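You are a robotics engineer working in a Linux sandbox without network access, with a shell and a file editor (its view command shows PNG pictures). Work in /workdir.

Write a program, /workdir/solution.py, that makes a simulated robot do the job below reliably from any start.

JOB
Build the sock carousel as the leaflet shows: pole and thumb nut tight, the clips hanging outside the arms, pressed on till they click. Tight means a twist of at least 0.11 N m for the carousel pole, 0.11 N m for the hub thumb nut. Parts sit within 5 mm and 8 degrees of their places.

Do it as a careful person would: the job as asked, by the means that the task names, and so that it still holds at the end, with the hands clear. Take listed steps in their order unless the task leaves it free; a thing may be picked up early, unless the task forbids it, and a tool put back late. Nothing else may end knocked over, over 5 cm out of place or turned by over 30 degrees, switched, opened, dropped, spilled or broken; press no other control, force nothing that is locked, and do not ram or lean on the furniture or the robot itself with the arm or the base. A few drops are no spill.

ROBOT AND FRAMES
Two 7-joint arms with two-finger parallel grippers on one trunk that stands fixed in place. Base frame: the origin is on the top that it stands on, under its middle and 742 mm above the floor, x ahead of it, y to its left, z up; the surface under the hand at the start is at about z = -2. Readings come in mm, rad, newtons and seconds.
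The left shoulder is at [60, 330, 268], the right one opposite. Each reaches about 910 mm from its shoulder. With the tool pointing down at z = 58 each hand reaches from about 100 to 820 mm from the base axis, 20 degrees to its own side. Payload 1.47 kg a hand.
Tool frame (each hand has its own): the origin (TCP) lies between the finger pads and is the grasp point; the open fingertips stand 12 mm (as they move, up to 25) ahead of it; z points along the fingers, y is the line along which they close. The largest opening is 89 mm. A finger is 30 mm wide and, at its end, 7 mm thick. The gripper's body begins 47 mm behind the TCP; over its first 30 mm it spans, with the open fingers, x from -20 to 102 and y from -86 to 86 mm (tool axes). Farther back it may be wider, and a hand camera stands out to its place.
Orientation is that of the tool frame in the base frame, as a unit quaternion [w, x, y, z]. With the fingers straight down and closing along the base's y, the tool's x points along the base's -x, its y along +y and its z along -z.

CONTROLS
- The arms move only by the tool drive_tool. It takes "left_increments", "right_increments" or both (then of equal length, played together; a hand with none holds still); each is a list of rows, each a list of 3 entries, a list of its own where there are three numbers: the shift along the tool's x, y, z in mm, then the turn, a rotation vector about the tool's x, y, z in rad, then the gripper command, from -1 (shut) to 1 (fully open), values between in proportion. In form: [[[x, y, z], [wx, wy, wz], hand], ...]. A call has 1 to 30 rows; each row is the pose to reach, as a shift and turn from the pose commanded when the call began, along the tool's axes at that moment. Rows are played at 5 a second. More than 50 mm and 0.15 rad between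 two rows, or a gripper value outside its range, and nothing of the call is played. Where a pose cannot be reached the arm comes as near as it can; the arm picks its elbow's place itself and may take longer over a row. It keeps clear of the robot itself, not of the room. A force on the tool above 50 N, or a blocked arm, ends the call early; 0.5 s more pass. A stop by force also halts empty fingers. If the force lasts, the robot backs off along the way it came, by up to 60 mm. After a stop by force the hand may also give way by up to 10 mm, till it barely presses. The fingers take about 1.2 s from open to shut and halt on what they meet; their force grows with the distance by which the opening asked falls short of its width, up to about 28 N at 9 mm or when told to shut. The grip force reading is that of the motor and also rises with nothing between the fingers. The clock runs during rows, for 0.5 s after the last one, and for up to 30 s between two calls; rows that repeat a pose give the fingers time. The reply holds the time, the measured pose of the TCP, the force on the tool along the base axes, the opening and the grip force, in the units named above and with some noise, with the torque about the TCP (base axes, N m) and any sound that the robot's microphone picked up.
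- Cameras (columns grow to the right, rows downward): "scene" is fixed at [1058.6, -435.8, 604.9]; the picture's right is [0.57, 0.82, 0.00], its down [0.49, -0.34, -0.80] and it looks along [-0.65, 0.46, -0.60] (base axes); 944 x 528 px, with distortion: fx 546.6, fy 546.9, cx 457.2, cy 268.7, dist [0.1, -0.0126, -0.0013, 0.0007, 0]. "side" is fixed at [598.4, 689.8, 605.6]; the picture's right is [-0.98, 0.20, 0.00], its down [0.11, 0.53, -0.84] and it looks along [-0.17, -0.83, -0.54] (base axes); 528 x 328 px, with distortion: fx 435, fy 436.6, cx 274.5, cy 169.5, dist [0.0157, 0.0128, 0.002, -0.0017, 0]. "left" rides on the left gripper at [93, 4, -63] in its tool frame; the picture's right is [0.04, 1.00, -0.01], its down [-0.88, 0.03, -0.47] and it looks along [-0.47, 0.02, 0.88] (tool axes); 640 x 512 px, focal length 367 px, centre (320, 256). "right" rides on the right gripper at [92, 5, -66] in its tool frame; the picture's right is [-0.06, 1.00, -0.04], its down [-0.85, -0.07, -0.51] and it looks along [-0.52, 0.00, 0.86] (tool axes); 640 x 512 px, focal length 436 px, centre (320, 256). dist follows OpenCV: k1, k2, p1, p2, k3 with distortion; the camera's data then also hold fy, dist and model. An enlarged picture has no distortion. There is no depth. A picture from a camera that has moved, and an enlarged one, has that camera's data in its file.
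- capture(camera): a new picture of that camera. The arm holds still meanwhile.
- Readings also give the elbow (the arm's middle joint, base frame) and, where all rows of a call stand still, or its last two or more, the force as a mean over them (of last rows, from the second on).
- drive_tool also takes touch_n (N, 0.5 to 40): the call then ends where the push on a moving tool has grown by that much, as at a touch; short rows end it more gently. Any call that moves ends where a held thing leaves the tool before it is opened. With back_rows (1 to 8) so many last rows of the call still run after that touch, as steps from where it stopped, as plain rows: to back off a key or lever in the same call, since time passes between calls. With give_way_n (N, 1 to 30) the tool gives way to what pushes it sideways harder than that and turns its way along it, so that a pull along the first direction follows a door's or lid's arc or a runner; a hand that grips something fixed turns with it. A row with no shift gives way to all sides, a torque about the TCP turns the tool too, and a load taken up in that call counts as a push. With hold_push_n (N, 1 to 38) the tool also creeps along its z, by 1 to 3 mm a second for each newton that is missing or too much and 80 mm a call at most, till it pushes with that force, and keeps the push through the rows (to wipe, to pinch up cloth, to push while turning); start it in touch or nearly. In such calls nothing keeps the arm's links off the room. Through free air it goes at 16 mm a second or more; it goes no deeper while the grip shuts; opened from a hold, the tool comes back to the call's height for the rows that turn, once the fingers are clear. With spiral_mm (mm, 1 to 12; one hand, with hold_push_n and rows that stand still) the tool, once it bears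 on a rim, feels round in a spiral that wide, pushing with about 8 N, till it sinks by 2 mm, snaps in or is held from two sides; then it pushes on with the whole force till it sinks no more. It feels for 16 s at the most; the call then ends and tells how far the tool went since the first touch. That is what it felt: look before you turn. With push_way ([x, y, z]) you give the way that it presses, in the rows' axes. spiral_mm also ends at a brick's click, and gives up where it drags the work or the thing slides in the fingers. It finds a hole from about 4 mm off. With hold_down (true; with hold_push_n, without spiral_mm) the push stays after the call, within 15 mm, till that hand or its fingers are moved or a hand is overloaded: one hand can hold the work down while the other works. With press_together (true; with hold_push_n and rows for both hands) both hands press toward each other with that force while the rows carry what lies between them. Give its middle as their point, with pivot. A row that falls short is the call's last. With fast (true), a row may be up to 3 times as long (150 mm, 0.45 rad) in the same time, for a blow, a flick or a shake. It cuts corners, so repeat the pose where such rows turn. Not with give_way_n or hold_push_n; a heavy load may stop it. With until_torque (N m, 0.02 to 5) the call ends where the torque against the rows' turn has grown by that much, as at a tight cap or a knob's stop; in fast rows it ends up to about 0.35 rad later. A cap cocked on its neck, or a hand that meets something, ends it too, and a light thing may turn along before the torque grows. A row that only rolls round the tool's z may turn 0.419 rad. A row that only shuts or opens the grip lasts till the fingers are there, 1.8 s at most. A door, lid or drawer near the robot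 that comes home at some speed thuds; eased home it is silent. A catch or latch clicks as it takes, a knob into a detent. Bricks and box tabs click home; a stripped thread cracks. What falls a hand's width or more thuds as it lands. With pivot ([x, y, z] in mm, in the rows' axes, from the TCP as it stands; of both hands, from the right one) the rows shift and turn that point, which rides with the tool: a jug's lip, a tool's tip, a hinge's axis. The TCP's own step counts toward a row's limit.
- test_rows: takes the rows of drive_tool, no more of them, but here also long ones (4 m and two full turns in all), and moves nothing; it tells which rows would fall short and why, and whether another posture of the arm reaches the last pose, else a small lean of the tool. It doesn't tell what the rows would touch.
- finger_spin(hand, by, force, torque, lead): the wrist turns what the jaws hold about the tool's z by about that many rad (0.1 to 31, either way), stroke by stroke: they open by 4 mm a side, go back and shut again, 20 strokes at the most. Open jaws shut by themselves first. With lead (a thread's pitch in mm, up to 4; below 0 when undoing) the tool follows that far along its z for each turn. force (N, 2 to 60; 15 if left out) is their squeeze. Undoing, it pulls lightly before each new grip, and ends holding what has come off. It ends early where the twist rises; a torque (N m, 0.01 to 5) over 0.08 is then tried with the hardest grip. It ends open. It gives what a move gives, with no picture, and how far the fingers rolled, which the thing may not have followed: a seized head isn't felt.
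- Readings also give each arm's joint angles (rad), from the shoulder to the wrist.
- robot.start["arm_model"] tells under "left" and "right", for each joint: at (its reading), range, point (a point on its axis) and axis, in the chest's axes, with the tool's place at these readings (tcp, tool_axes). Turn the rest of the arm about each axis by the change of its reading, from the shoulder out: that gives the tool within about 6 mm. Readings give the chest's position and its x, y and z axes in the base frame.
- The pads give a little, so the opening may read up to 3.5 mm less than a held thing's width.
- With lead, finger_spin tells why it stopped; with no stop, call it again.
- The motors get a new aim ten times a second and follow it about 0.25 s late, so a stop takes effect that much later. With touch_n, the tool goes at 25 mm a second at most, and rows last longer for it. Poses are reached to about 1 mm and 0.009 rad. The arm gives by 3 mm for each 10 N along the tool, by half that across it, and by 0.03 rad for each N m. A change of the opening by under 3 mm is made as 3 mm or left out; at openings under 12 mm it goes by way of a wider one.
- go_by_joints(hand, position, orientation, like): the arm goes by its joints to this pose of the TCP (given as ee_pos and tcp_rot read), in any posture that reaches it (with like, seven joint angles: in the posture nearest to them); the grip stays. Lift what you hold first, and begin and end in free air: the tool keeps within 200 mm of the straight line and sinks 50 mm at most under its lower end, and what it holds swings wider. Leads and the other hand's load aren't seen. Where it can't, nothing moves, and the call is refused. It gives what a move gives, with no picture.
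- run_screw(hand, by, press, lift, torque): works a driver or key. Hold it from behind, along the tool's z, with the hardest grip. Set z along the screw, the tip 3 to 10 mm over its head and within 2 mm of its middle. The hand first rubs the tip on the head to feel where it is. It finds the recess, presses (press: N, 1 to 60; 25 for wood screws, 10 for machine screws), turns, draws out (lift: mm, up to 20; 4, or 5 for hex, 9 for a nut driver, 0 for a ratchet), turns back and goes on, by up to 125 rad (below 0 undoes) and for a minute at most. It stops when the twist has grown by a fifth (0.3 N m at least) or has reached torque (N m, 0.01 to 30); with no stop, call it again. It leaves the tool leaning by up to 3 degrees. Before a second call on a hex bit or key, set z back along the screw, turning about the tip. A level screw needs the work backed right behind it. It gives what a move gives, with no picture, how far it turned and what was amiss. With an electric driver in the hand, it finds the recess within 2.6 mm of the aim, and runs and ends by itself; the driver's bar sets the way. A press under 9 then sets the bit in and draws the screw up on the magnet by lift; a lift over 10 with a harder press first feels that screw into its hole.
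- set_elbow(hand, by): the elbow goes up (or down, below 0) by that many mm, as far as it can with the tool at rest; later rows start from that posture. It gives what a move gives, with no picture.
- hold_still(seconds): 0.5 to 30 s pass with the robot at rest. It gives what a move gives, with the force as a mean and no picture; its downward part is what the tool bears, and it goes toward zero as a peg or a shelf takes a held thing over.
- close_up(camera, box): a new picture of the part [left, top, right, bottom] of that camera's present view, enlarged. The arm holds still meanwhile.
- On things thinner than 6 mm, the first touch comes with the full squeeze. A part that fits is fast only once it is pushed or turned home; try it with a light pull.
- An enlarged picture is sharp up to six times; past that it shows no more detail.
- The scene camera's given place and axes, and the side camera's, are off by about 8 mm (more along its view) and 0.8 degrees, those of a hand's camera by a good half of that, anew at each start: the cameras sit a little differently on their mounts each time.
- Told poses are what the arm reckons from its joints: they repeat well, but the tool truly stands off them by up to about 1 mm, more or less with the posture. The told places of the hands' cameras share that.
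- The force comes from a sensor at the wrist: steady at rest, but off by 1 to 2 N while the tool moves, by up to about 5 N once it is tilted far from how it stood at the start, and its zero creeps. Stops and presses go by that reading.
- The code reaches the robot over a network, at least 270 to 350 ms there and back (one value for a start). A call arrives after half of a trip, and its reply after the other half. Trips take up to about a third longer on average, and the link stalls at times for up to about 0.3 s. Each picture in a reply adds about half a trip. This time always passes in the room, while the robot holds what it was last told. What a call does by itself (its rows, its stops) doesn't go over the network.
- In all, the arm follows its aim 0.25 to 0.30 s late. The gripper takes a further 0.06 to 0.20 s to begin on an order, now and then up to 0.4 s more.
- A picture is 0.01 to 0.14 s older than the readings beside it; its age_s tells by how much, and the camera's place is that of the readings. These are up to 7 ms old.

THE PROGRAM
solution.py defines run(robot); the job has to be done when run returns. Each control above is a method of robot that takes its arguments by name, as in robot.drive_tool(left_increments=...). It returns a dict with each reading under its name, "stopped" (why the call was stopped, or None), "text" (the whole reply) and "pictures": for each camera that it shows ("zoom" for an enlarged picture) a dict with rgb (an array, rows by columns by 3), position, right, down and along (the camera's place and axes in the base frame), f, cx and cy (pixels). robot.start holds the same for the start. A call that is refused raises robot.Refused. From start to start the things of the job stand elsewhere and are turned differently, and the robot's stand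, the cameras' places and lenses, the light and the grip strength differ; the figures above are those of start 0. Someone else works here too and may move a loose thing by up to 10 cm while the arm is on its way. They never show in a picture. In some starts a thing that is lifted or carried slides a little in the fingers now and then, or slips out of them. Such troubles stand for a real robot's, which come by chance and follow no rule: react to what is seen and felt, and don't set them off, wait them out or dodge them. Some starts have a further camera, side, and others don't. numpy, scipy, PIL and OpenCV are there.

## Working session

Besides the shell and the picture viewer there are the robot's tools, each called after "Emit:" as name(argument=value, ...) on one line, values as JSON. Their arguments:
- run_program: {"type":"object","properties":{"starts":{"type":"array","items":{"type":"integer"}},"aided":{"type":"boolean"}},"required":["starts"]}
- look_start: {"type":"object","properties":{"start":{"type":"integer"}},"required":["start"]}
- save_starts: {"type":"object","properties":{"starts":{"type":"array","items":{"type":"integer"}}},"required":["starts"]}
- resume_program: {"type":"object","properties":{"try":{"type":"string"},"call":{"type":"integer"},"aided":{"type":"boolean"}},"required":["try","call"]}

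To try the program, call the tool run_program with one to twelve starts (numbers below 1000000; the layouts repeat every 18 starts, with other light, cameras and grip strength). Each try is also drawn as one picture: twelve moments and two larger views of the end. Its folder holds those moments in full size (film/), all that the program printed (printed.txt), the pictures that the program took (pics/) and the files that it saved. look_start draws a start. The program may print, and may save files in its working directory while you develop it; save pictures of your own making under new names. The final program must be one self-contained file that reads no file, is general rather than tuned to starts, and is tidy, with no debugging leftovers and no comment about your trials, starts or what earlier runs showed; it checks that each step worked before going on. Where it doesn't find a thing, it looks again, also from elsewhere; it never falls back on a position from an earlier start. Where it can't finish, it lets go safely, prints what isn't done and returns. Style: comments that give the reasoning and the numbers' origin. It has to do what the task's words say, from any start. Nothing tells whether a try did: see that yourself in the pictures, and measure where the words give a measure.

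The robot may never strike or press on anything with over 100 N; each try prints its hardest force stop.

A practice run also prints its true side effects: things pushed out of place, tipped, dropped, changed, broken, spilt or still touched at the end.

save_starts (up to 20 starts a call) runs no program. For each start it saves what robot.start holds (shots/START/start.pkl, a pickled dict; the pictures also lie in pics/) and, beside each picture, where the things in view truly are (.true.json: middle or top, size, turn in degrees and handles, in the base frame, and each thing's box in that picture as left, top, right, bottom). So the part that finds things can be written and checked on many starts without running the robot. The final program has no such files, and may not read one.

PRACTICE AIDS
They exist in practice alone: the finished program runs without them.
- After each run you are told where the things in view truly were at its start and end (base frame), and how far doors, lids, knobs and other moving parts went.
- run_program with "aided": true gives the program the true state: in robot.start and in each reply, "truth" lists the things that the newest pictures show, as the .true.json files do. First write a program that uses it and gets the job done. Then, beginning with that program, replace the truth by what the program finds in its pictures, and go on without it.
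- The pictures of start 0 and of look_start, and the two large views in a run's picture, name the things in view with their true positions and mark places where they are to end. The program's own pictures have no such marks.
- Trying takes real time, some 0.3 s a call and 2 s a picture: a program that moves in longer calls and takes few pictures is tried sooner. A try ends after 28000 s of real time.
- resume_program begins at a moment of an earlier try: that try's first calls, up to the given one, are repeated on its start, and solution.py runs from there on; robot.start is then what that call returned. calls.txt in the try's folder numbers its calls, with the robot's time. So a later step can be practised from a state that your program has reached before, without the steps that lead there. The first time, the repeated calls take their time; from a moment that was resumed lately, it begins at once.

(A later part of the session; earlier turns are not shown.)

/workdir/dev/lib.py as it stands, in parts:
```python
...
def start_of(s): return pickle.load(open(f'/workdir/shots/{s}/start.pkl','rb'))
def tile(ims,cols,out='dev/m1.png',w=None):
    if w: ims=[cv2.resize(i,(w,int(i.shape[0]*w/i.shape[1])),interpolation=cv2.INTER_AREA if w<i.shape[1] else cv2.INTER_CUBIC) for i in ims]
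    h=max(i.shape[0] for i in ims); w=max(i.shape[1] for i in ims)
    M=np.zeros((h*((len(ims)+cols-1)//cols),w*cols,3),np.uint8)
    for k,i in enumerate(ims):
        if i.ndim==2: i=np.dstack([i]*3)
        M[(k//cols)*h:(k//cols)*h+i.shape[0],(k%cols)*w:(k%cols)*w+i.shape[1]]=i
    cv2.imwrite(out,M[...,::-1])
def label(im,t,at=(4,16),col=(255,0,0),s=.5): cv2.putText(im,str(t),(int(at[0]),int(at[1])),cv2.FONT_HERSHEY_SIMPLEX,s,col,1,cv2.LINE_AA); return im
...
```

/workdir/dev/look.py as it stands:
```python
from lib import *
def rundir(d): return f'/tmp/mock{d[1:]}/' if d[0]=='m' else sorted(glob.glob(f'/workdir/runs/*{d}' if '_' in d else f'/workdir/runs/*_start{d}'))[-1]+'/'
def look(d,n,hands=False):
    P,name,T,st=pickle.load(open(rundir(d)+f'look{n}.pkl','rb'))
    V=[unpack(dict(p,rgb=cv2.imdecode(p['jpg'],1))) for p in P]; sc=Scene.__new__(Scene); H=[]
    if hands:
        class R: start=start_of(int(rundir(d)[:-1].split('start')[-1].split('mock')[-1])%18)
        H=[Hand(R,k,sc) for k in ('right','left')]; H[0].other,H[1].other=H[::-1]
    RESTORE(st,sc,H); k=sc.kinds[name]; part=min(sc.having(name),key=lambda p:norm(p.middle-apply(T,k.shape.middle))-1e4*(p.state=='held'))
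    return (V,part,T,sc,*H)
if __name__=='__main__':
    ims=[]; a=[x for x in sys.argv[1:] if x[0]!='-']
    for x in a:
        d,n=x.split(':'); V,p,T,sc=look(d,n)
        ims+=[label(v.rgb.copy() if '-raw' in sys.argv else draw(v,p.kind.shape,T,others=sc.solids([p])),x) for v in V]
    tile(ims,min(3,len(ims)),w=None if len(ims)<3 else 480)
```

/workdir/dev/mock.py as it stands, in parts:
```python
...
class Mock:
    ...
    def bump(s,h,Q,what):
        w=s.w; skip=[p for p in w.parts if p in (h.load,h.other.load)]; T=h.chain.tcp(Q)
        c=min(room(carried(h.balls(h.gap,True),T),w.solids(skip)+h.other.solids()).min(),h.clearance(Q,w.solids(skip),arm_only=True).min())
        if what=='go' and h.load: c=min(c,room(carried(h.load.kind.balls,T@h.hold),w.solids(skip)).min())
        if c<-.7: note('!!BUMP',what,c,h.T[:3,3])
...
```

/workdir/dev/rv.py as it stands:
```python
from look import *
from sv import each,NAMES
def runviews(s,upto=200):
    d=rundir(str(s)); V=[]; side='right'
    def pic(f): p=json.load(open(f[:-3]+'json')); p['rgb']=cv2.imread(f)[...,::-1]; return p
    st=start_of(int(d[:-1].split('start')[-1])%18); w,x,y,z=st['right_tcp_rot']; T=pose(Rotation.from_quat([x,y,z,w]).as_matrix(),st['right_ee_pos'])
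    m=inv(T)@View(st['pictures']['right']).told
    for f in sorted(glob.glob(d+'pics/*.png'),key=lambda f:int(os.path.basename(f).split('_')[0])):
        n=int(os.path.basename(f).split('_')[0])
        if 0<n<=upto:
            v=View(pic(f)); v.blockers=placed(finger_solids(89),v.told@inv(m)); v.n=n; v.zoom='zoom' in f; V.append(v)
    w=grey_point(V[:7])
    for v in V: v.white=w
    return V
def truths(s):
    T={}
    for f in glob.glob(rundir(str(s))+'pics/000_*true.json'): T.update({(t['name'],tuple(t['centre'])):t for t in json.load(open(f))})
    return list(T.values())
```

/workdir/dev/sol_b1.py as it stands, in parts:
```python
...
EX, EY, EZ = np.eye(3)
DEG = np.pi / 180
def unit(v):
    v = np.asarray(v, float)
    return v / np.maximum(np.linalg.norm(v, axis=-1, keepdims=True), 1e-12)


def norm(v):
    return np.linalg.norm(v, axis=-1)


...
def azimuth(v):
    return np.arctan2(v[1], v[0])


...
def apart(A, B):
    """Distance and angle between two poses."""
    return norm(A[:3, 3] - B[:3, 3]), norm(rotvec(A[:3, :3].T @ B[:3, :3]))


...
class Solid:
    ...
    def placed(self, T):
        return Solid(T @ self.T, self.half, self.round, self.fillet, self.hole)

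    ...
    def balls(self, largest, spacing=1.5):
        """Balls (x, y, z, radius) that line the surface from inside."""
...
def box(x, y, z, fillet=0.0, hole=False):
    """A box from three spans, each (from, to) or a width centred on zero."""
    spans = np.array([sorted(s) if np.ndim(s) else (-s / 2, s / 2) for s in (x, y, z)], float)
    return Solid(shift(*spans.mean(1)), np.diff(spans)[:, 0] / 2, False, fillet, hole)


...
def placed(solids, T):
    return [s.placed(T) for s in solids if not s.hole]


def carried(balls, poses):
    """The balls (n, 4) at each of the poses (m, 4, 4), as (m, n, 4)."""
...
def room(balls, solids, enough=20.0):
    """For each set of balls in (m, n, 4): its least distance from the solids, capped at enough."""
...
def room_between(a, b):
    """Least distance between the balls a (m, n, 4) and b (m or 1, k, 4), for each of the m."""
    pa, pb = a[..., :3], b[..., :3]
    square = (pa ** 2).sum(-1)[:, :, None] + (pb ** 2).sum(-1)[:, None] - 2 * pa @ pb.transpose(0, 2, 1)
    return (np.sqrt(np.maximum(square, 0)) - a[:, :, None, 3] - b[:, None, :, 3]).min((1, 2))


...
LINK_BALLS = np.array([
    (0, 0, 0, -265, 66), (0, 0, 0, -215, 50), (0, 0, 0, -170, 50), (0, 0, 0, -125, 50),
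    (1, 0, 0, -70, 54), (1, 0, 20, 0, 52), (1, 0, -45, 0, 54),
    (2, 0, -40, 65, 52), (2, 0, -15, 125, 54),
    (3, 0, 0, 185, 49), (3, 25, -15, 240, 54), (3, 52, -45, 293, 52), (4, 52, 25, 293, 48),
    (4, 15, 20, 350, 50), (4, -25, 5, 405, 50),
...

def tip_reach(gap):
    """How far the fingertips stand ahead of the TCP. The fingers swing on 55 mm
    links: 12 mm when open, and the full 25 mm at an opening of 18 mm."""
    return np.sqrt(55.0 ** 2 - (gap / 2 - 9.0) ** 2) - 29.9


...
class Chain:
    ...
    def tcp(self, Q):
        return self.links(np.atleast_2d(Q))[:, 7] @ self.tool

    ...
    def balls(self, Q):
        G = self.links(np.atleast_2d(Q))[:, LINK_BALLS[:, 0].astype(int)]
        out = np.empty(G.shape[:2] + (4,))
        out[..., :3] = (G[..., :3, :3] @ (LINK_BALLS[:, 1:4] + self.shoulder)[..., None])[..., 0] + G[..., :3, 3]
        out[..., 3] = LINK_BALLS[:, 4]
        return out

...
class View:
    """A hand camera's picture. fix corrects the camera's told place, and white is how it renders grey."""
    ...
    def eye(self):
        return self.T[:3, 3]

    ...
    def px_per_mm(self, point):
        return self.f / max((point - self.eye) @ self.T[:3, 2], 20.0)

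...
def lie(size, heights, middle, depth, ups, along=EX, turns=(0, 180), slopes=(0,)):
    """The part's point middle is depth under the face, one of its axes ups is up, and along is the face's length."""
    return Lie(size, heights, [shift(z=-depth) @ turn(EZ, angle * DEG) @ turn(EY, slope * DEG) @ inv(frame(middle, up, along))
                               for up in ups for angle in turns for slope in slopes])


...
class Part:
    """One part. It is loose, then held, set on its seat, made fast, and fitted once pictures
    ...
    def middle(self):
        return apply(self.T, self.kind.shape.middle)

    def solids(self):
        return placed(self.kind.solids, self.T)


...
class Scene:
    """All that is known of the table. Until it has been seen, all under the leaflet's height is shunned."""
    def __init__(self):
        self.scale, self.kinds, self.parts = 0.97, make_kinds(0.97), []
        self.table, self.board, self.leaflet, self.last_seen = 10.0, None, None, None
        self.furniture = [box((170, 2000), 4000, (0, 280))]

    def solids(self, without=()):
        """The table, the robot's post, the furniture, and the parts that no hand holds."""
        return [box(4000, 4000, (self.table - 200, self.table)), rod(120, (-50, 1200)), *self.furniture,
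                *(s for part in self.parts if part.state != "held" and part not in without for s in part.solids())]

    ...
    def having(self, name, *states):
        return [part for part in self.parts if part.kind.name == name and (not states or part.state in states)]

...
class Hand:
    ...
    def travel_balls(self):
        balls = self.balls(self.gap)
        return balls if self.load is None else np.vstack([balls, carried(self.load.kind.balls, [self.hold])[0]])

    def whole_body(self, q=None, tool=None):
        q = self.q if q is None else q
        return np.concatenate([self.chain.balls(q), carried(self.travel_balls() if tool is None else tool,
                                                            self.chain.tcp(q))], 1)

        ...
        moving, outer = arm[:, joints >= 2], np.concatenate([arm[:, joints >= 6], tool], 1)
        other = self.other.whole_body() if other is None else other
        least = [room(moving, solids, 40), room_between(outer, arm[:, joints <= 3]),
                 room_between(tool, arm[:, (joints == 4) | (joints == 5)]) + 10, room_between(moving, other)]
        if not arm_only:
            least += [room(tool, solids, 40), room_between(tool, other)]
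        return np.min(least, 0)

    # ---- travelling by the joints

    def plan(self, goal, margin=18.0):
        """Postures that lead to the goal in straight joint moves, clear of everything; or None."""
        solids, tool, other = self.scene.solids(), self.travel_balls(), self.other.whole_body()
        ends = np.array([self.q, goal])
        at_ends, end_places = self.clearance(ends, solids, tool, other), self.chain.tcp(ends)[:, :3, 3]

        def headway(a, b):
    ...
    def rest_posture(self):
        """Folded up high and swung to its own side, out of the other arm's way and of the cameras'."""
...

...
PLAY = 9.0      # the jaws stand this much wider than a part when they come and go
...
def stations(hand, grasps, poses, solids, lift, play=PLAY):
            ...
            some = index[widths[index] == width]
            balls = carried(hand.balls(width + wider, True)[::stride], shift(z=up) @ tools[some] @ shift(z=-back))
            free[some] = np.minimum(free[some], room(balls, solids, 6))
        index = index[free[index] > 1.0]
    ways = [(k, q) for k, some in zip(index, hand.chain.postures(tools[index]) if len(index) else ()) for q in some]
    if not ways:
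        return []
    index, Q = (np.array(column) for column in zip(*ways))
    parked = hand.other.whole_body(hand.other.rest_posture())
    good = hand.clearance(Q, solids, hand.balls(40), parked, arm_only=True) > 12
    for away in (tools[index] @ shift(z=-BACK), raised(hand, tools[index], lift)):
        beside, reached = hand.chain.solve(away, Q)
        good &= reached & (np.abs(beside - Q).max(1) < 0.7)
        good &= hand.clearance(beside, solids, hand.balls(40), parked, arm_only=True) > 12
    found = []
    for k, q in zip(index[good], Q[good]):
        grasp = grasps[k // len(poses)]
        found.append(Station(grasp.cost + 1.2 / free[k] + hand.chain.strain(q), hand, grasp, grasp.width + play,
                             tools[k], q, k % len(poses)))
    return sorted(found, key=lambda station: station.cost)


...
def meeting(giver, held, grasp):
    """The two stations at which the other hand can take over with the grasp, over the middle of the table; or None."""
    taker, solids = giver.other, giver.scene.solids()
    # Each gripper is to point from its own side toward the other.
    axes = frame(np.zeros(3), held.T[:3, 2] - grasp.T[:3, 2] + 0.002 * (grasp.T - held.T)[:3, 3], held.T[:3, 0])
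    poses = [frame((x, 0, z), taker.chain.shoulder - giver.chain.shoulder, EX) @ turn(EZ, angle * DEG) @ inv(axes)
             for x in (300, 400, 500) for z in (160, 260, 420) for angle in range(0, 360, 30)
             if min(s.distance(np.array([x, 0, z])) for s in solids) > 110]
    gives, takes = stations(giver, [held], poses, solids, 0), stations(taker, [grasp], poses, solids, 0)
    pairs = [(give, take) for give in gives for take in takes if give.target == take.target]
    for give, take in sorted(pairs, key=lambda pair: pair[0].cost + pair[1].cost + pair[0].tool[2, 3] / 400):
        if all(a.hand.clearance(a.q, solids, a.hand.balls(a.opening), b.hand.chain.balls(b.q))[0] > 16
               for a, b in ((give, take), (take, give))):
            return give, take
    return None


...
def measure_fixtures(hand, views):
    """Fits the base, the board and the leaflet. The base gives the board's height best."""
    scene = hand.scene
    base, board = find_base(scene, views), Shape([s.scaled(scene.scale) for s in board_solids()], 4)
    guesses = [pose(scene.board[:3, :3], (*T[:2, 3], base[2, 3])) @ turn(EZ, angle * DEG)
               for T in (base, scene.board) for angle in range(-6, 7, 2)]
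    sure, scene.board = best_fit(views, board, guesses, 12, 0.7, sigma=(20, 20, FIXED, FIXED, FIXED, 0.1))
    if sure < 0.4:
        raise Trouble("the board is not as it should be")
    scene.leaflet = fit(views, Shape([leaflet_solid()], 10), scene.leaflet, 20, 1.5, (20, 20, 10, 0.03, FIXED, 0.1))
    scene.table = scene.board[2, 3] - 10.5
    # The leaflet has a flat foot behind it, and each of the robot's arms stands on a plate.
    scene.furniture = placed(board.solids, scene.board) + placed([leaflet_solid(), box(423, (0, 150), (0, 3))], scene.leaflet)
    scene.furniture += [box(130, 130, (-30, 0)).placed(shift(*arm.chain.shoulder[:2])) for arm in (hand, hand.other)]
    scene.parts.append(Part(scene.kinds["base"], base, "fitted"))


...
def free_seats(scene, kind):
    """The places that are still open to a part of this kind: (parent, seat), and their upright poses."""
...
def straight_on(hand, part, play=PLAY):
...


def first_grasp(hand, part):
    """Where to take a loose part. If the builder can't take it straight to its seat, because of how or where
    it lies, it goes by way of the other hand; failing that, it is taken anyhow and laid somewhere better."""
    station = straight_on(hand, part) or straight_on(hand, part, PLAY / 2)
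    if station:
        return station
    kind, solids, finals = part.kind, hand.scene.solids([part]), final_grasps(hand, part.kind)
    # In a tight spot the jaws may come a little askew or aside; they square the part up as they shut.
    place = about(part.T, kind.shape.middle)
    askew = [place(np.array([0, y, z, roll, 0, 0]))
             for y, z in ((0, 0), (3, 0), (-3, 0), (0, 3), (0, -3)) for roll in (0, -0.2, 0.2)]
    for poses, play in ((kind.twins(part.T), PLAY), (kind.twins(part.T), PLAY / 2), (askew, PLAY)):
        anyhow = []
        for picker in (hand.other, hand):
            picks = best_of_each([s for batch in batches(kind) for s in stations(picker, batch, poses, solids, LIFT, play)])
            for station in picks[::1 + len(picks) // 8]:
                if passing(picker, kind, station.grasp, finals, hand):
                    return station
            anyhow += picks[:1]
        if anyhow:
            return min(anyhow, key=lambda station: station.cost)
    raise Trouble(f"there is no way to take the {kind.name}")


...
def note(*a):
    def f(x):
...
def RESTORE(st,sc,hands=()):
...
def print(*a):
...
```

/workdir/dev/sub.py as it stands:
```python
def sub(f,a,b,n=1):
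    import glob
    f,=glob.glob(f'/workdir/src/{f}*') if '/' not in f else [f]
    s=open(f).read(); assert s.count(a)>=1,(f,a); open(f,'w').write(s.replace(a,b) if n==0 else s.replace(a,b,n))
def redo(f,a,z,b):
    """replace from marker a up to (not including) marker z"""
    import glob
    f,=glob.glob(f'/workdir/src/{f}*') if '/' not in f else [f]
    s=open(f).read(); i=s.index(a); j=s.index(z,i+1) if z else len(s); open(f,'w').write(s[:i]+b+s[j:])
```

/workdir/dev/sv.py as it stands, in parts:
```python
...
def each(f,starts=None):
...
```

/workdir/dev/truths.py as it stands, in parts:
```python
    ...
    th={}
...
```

View /workdir/dev/m1.png

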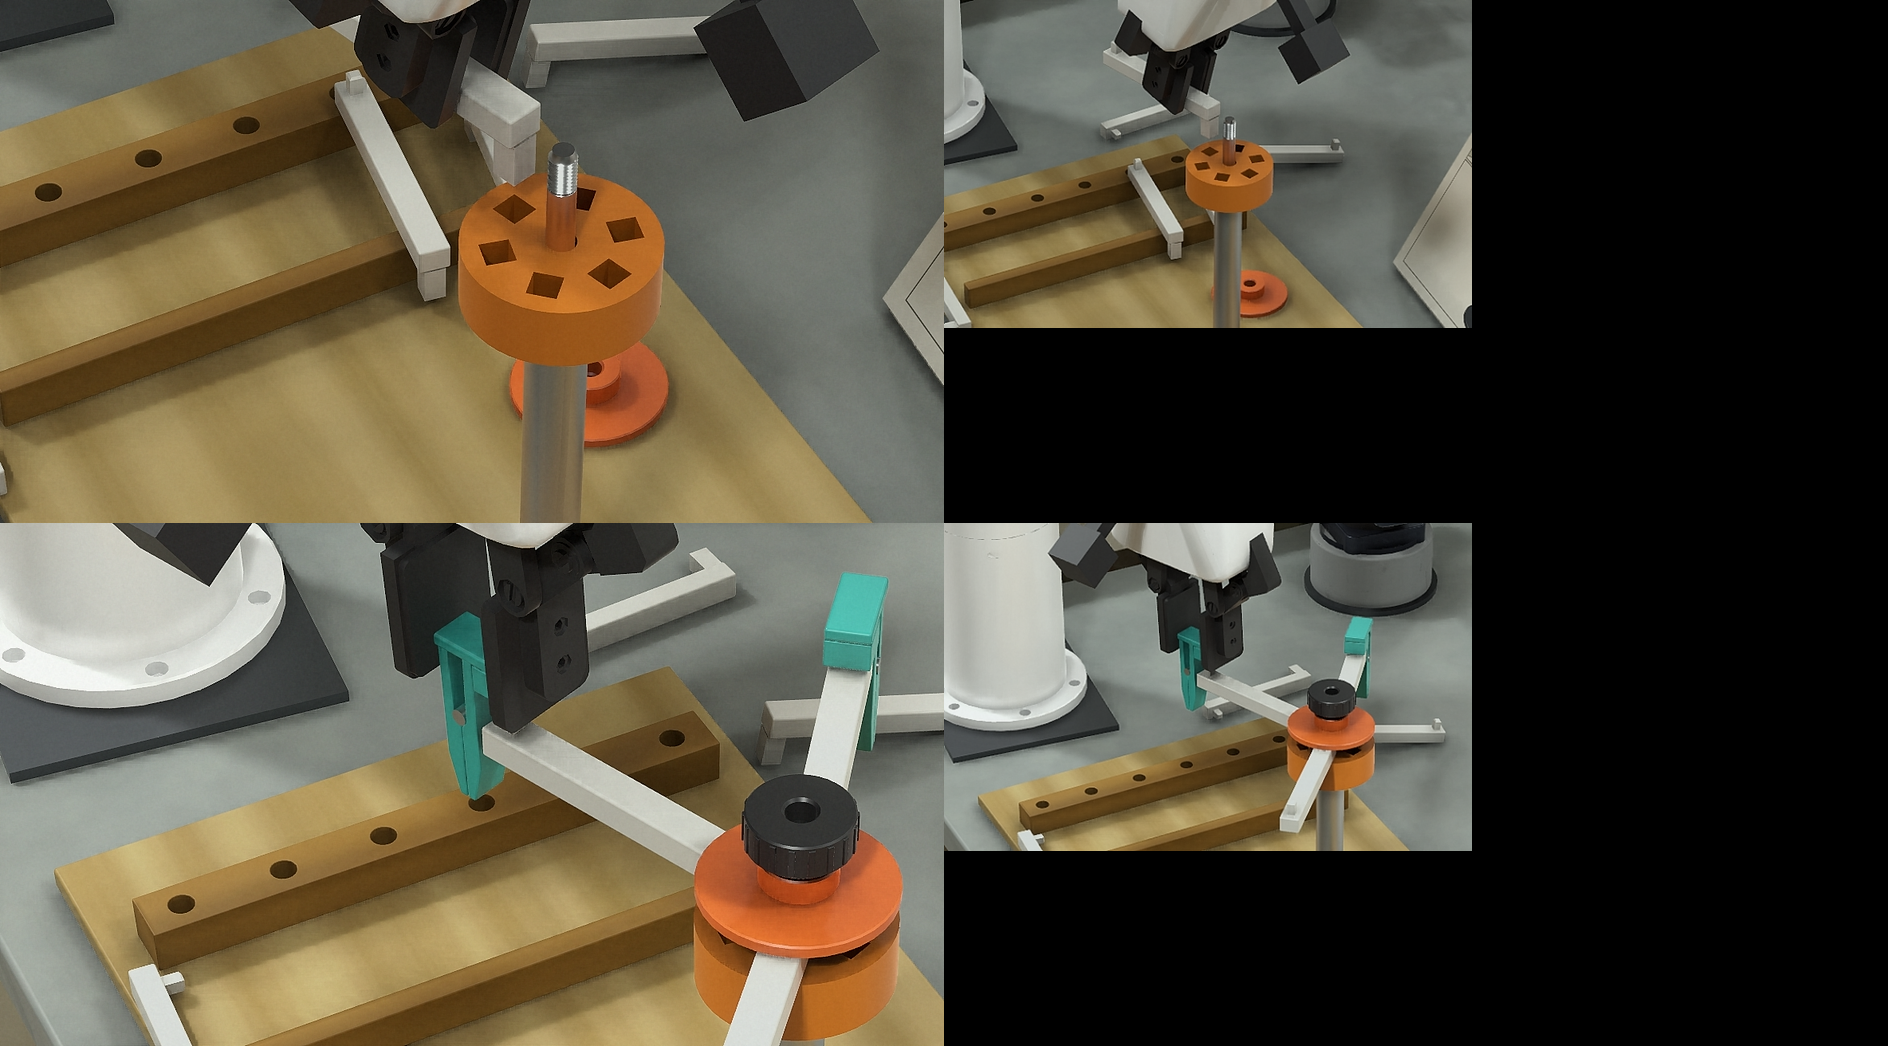

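```bash
cd /workdir && cat > /tmp/t1.py <<'E'
from lib import *
ims=[];o=[]
for s in range(18):
    st=start_of(s); v=View(st['pictures']['side']); w=View(st['pictures']['scene'])
    tr=true_things(s)
    b=np.mean([t['centre'] for t in tr],0)
    d=v.eye-b-230*EZ; e=w.eye-b-230*EZ
    o.append('%d:%s az%d/%d el%d %.2f'%(s,v.eye.astype(int),azimuth(d)/DEG,azimuth(e)/DEG,np.arcsin(unit(d)[2])/DEG,v.px_per_mm(b+230*EZ)))
    ims.append(label(v.rgb.copy(),s,s=1,at=(5,30)))
print(' | '.join(o))
tile(ims,6,w=280)
E
./py /tmp/t1.py; for d in runs/027_*; do ls $d/pics/000_side.json 2>/dev/null; done | wc -l
```

```text
0:[598 689 605] az76/-32 el25 0.53 | 1:[1004  -99  787] az18/-46 el43 0.48 | 2:[ 1601 -1009  1240] az-32/-33 el38 0.27 | 3:[1017  -85  816] az22/-22 el45 0.43 | 4:[ 2016 -1015  1380] az-27/-28 el33 0.22 | 5:[-160 -706  603] az-149/-40 el24 0.50 | 6:[959 -52 802] az32/-35 el45 0.43 | 7:[984 157 783] az47/-76 el40 0.44 | 8:[ 1718 -1011  1123] az-28/-29 el31 0.28 | 9:[1698 -958 1105] az-31/-10 el32 0.27 | 10:[  504 -1156   711] az-85/22 el26 0.42 | 11:[ 1346 -1367  1087] az-50/-28 el32 0.28 | 12:[-178 -681  588] az-153/-43 el24 0.49 | 13:[1025   52  873] az30/-34 el46 0.41 | 14:[ 1553 -1396   969] az-46/-48 el25 0.26 | 15:[1632 -804 1192] az-31/-33 el35 0.29 | 16:[1767 -755 1073] az-22/-24 el30 0.28 | 17:[ 1606 -1116  1066] az-36/-36 el30 0.28
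12
```

View /workdir/dev/m1.png

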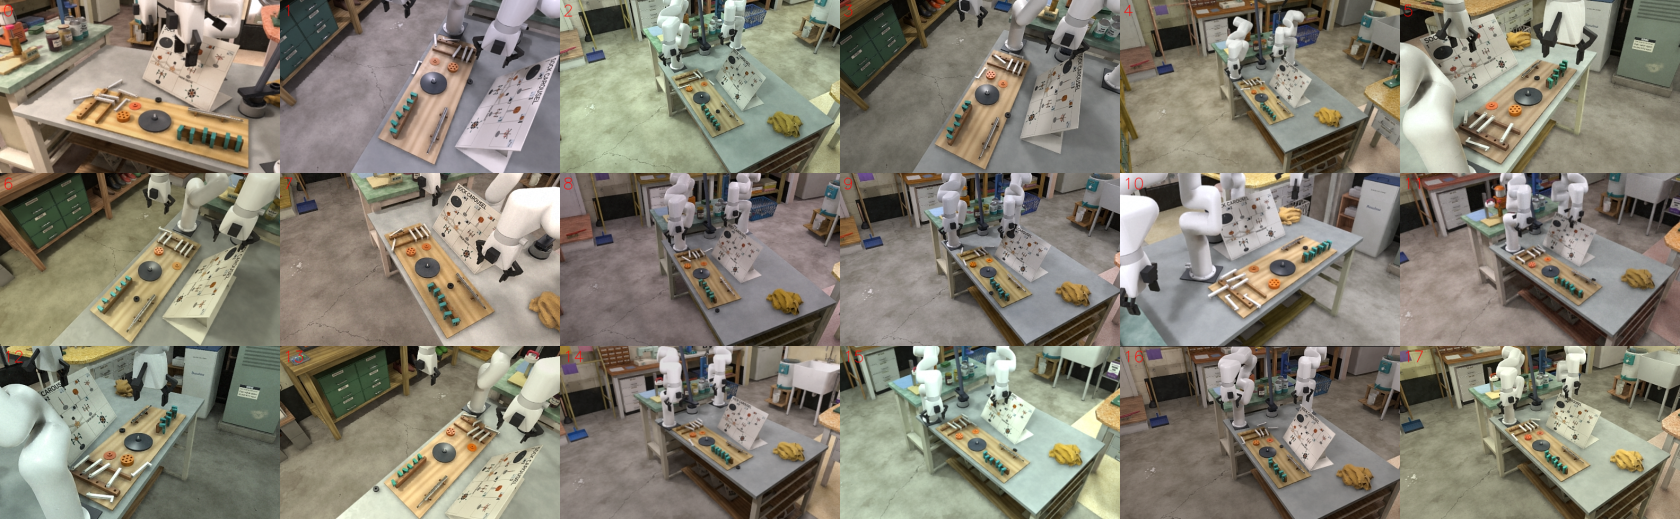

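```bash
cd /workdir && timeout 500 ./py dev/selfc.py | cut -c1-170
```

```text
55 right short 1 tcp [ 195. -393.   35.] min radial 121 z 20 in tool [-15. -16.  24.] tool-link [55, 89, 176, 296] wrist-link [114, 74, 102, 195]
55 left short -0 tcp [ 169. -350.   35.] min radial 84 z 16 in tool [-14. -16.  24.] tool-link [18, 45, 162, 268] wrist-link [67, 39, 109, 169]
59 left short 5 tcp [ 152. -242.   36.] min radial 66 z 142 in tool [ 99.   2. -73.] tool-link [16, 30, 160, 260] wrist-link [97, 90, 160, 185]
59 left short -0 tcp [ 158. -223.   33.] min radial 110 z 131 in tool [-43.  -4. -92.] tool-link [54, 68, 180, 258] wrist-link [88, 70, 140, 167]
59 left short 16 tcp [ 198. -311.   52.] min radial 79 z 96 in tool [  0.  53. -43.] tool-link [29, 40, 148, 251] wrist-link [66, 30, 94, 140]
59 left short 14 tcp [ 199. -311.   51.] min radial 81 z 96 in tool [  0.  53. -43.] tool-link [30, 44, 150, 253] wrist-link [69, 34, 98, 145]
59 left short -0 tcp [ 162. -202.   29.] min radial 123 z 142 in tool [ 95.   3. -67.] tool-link [66, 79, 192, 276] wrist-link [168, 168, 255, 297]
64 right short 0 tcp [ 175. -477.   38.] min radial 130 z 78 in tool [  0. -53. -43.] tool-link [81, 98, 170, 248] wrist-link [120, 112, 131, 157]
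64 right short 0 tcp [ 206. -338.   44.] min radial 118 z 37 in tool [14. 16. 24.] tool-link [57, 71, 118, 215] wrist-link [135, 133, 161, 169]
65 right short 15 tcp [ 177. -323.   56.] min radial 81 z 91 in tool [  0.  53. -43.] tool-link [31, 41, 101, 217] wrist-link [89, 79, 118, 151]
65 right short 15 tcp [ 177. -323.   56.] min radial 80 z 91 in tool [ -0.  53. -43.] tool-link [30, 40, 101, 217] wrist-link [88, 79, 118, 151]
65 right short 16 tcp [ 177. -322.   57.] min radial 81 z 91 in tool [  0.  53. -43.] tool-link [30, 40, 100, 217] wrist-link [88, 79, 118, 151]
65 right short 16 tcp [ 177. -323.   57.] min radial 80 z 92 in tool [  0.  53. -43.] tool-link [30, 40, 100, 217] wrist-link [88, 79, 118, 151]
67 right short -0 tcp [ 182. -139.   35.] min radial 190 z 125 in tool [-24. -37. -87.] tool-link [133, 147, 220, 321] wrist-link [169, 118, 136, 207]
67 right short -1 tcp [ 199. -238.   43.] min radial 112 z 155 in tool [ 95.  -4. -80.] tool-link [62, 64, 159, 284] wrist-link [136, 65, 95, 201]
67 right short 28 tcp [ 177. -314.   60.] min radial 77 z 96 in tool [  0. -53. -43.] tool-link [27, 41, 126, 222] wrist-link [82, 69, 104, 144]
67 right short 27 tcp [ 177. -313.   59.] min radial 77 z 96 in tool [  0. -53. -43.] tool-link [27, 43, 126, 222] wrist-link [83, 70, 105, 145]
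67 right short 27 tcp [ 177. -314.   60.] min radial 77 z 96 in tool [  0. -53. -43.] tool-link [26, 41, 126, 222] wrist-link [82, 69, 104, 144]
67 right short 27 tcp [ 177. -314.   59.] min radial 77 z 96 in tool [  0. -53. -43.] tool-link [27, 42, 126, 222] wrist-link [83, 70, 105, 145]
67 right short 28 tcp [ 177. -314.   60.] min radial 78 z 96 in tool [  0. -53. -43.] tool-link [27, 41, 126, 221] wrist-link [83, 70, 104, 145]
67 right short 27 tcp [ 177. -313.   59.] min radial 78 z 96 in tool [  0. -53. -43.] tool-link [27, 43, 126, 221] wrist-link [83, 71, 105, 145]
69 right short 0 tcp [189. -70.  35.] min radial 249 z 77 in tool [  0.  53. -43.] tool-link [193, 204, 258, 340] wrist-link [205, 165, 173, 223]
70 right short -0 tcp [ 137. -136.   26.] min radial 180 z 11 in tool [-14. -16.  24.] tool-link [114, 153, 226, 323] wrist-link [179, 146, 158, 216]
71 right short -0 tcp [ 199. -135.   37.] min radial 145 z 134 in tool [106.  -3. -74.] tool-link [95, 103, 192, 307] wrist-link [183, 120, 136, 213]
```

```bash
cd /workdir && cat > /tmp/e1.py <<'E'
from sub import *
sub('c_kin','(0, 0, 0, -265, 66), (0, 0, 0, -215, 50)','(0, 0, 0, -260, 50), (0, 0, 0, -215, 50)')
sub('c_kin','''

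def tip_reach(gap):''','''

# The robot itself stops a hand about 30 mm short of any link, so for each other the links count as thicker.
BERTH = np.array([0, 0, 0, 21.0])


def tip_reach(gap):''')
redo('h_hand','    def whole_body(','    # ---- travelling','''    def whole_body(self, q=None):
        q = self.q if q is None else q
        return np.concatenate([self.chain.balls(q) + BERTH, carried(self.travel_balls(), self.chain.tcp(q))], 1)

    def clearance(self, Q, solids, tool=None, other=None, at_work=False):
        """The least room that each posture leaves to the solids, the fence, the other arm and the arm itself.
        A gripper that is at_work may be close to the solids."""
        Q = np.atleast_2d(Q)
        arm = self.chain.balls(Q)
        tool = carried(self.travel_balls() if tool is None else tool, self.chain.tcp(Q))
        joints = LINK_BALLS[:, 0]
        moving, outer = arm[:, joints >= 2], np.concatenate([arm[:, joints >= 6], tool], 1)
        other = self.other.whole_body() if other is None else other
        return np.min([room(moving, solids + self.scene.fence, 40),
                       room(tool, ([] if at_work else solids) + self.scene.fence, 40),
                       room_between(outer, arm[:, joints <= 3] + BERTH),
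                       room_between(tool, arm[:, (joints == 4) | (joints == 5)]) + 10,
                       room_between(moving, other), room_between(tool, other)], 0)

''')
sub('i_grasp','''    parked = hand.other.whole_body(hand.other.rest_posture())
    good = hand.clearance(Q, solids, hand.balls(40), parked, arm_only=True) > 12''','''    gripper, parked = hand.balls(widths.max() + play), hand.other.whole_body(hand.other.rest_posture())
    good = hand.clearance(Q, solids, gripper, parked, at_work=True) > 12''')
sub('i_grasp','hand.clearance(beside, solids, hand.balls(40), parked, arm_only=True)','hand.clearance(beside, solids, gripper, parked, at_work=True)')
sub('i_grasp','b.hand.chain.balls(b.q))[0] > 16','b.hand.chain.balls(b.q) + BERTH)[0] > 16')
sub('g_scene','''        self.furniture = [box((170, 2000), 4000, (0, 280))]
''','''        self.furniture, self.watchers = [box((170, 2000), 4000, (0, 280))], []
        # The fence shuts off the room behind the robot, which no picture shows, and its post, which leans back.
        self.fence = [box((-2000, -90), 4000, (-200, 300)), box((-2000, -300), 4000, 4000), box((-2000, 0), 160, 4000)]
''')
sub('j_survey','''    scene.parts.append(Part(scene.kinds["base"], base, "fitted"))''','''    # A higher bench with things on it stands beyond the end of the board where the arms lie.
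    scene.fence.append(box((-2000, -650), (-600, 250), (-200, 330)).placed(scene.board))
    scene.parts.append(Part(scene.kinds["base"], base, "fitted"))''')
sub('l_handle','for roll in (0, -0.2, 0.2)]','for roll in (0, -0.2, 0.2, -0.4, 0.4)]')
sub('/workdir/dev/mock.py','arm_only=True','at_work=True')
sub('/workdir/dev/look.py','sc=Scene.__new__(Scene); H=[]','sc=Scene.__new__(Scene); sc.__dict__.update(SC0()); H=[]')
sub('/workdir/dev/look.py','def look(d,n','''def SC0():
    import lib; m=lib.make_kinds; lib.make_kinds=lambda s:None; d=Scene().__dict__; lib.make_kinds=m; return d
def look(d,n''')
sub('/workdir/dev/look.py','RESTORE(st,sc,H);','RESTORE(st,sc,H); sc.fence.append(box((-2000, -650), (-600, 250), (-200, 330)).placed(sc.board));')
E
./py /tmp/e1.py; cat > dev/t_first.py <<'E'
# first grasp for the arms nearest to the stands, with the carousel built up to the hub
from rv import *
def f(s):
    V,p,T,sc,R,L=look(str(s),1,True); base=sc.having('base')[0]
    for n in('pole','hub'):
        x=sc.having(n)[0]; (x.parent,x.seat)=free_seats(sc,x.kind)[0][0]; x.T=x.parent.T@x.seat; x.state='fitted'
    for h in (R,L): note(h.name[0],'%.0f'%h.clearance(h.rest_posture(),sc.solids(),other=h.other.whole_body(h.other.rest_posture()))[0])
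    for a in sorted(sc.having('arm'),key=lambda a:-a.middle[0]):
        if a.middle[0]<235:
            try: st=first_grasp(R,a); note(a.middle[:2].astype(int).tolist(),st.hand.name[0],'%.1f'%st.cost,'x%d'%(lambda b:(b[:,0]-b[:,3]).min())(st.hand.chain.balls(st.q)[0]))
            except Trouble as t: note(a.middle,'NONE')
        sc.parts.remove(a)
each(f)
E
time timeout 580 ./py dev/t_first.py 55 56 59 64 65 67 69 70 71 54
```

```text
55 r 40 | l 40 | (208 -384) r 3.1 x-67 | (166 -304) l 4.3 x-33
56 r 40 | l 40
59 r 40 | l 40 | (200 -303) r 5.2 x-22 | (147 -258) l 3.0 x-38
64 r 40 | l 40 | (197 -350) r 2.2 x0 | (189 -461) r 1.6 x-38
65 r 40 | l 40 | (164 -356) r 2.5 x-29
67 r 40 | l 40 | (177 -139) r 3.2 x-13 | (176 -311) r 2.8 x-13
69 r 40 | l 40 | (171 -72) r 1.6 x-8
70 r 40 | l 40 | (234 -87) r 1.1 x-9 | (135 -153) r 2.7 x-11
71 r 40 | l 40 | (187 -146) r 2.2 x-20
54 r 40 | l 40
real	0m49.348s
user	1m29.756s
sys	0m4.757s
```

```bash
cd /workdir && cat > /tmp/t2.py <<'E'
from rv import *
C={65:40,67:40,59:33,58:35,54:55}
def f(s):
    V,p,T,sc,R,L=look(str(s+(s==58)),C[s],True); p.T=T
    st=first_grasp(R,p); h=st.hand; B=carried(h.balls(st.opening,True),[st.tool])[0]
    note(p.kind.name,p.middle,'up',T[2,2],h.name,st.cost,'g',st.grasp.T[:3,3],st.grasp.T[:3,2],'w',st.grasp.width,'z',st.tool[:3,2],'rad',min((norm(B[:,:2]-x.chain.shoulder[:2])-B[:,3]).min() for x in (R,L)),'askew',apart(st.tool,p.T@st.grasp.T),'direct',bool(straight_on(R,p,PLAY/2)))
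each(f,list(C))
E
time ./py /tmp/t2.py
```

```text
65 arm [165.3 -357.1 16.0] up 0.99 right 2.61 g [-2.1 0.0 22.9] [0.7 0.0 -0.7] w 11.7 z [-0.2 -0.6 -0.8] rad 85.3 askew (0.00 0.00) direct False
67 arm [176.6 -312.5 8.3] up 1.00 right 2.75 g [60.8 0.0 28.2] [-0.5 0.0 -0.9] w 11.6 z [-0.2 0.5 -0.8] rad 90.6 askew (3.00 0.00) direct False
59 arm [147.3 -258.6 9.9] up -1.00 left 2.98 g [66.6 0.0 -17.1] [-0.3 0.0 1.0] w 11.2 z [-0.0 -0.2 -1.0] rad 94.4 askew (0.00 0.00) direct False
58 arm [200.7 -303.1 13.8] up 0.02 right 5.17 g [0.0 27.8 -12.6] [-0.0 -0.9 0.5] w 7.47 z [-0.5 -0.0 -0.9] rad 137.6 askew (0.00 0.00) direct False
54 clip [190.0 204.7 38.7] up 1.00 right 1.36 g [-2.7 0.0 31.0] [0.3 0.0 -1.0] w 13.7 z [0.1 0.2 -1.0] rad 126.7 askew (0.00 0.00) direct True
real	0m36.138s
user	1m5.446s
sys	0m2.236s
```

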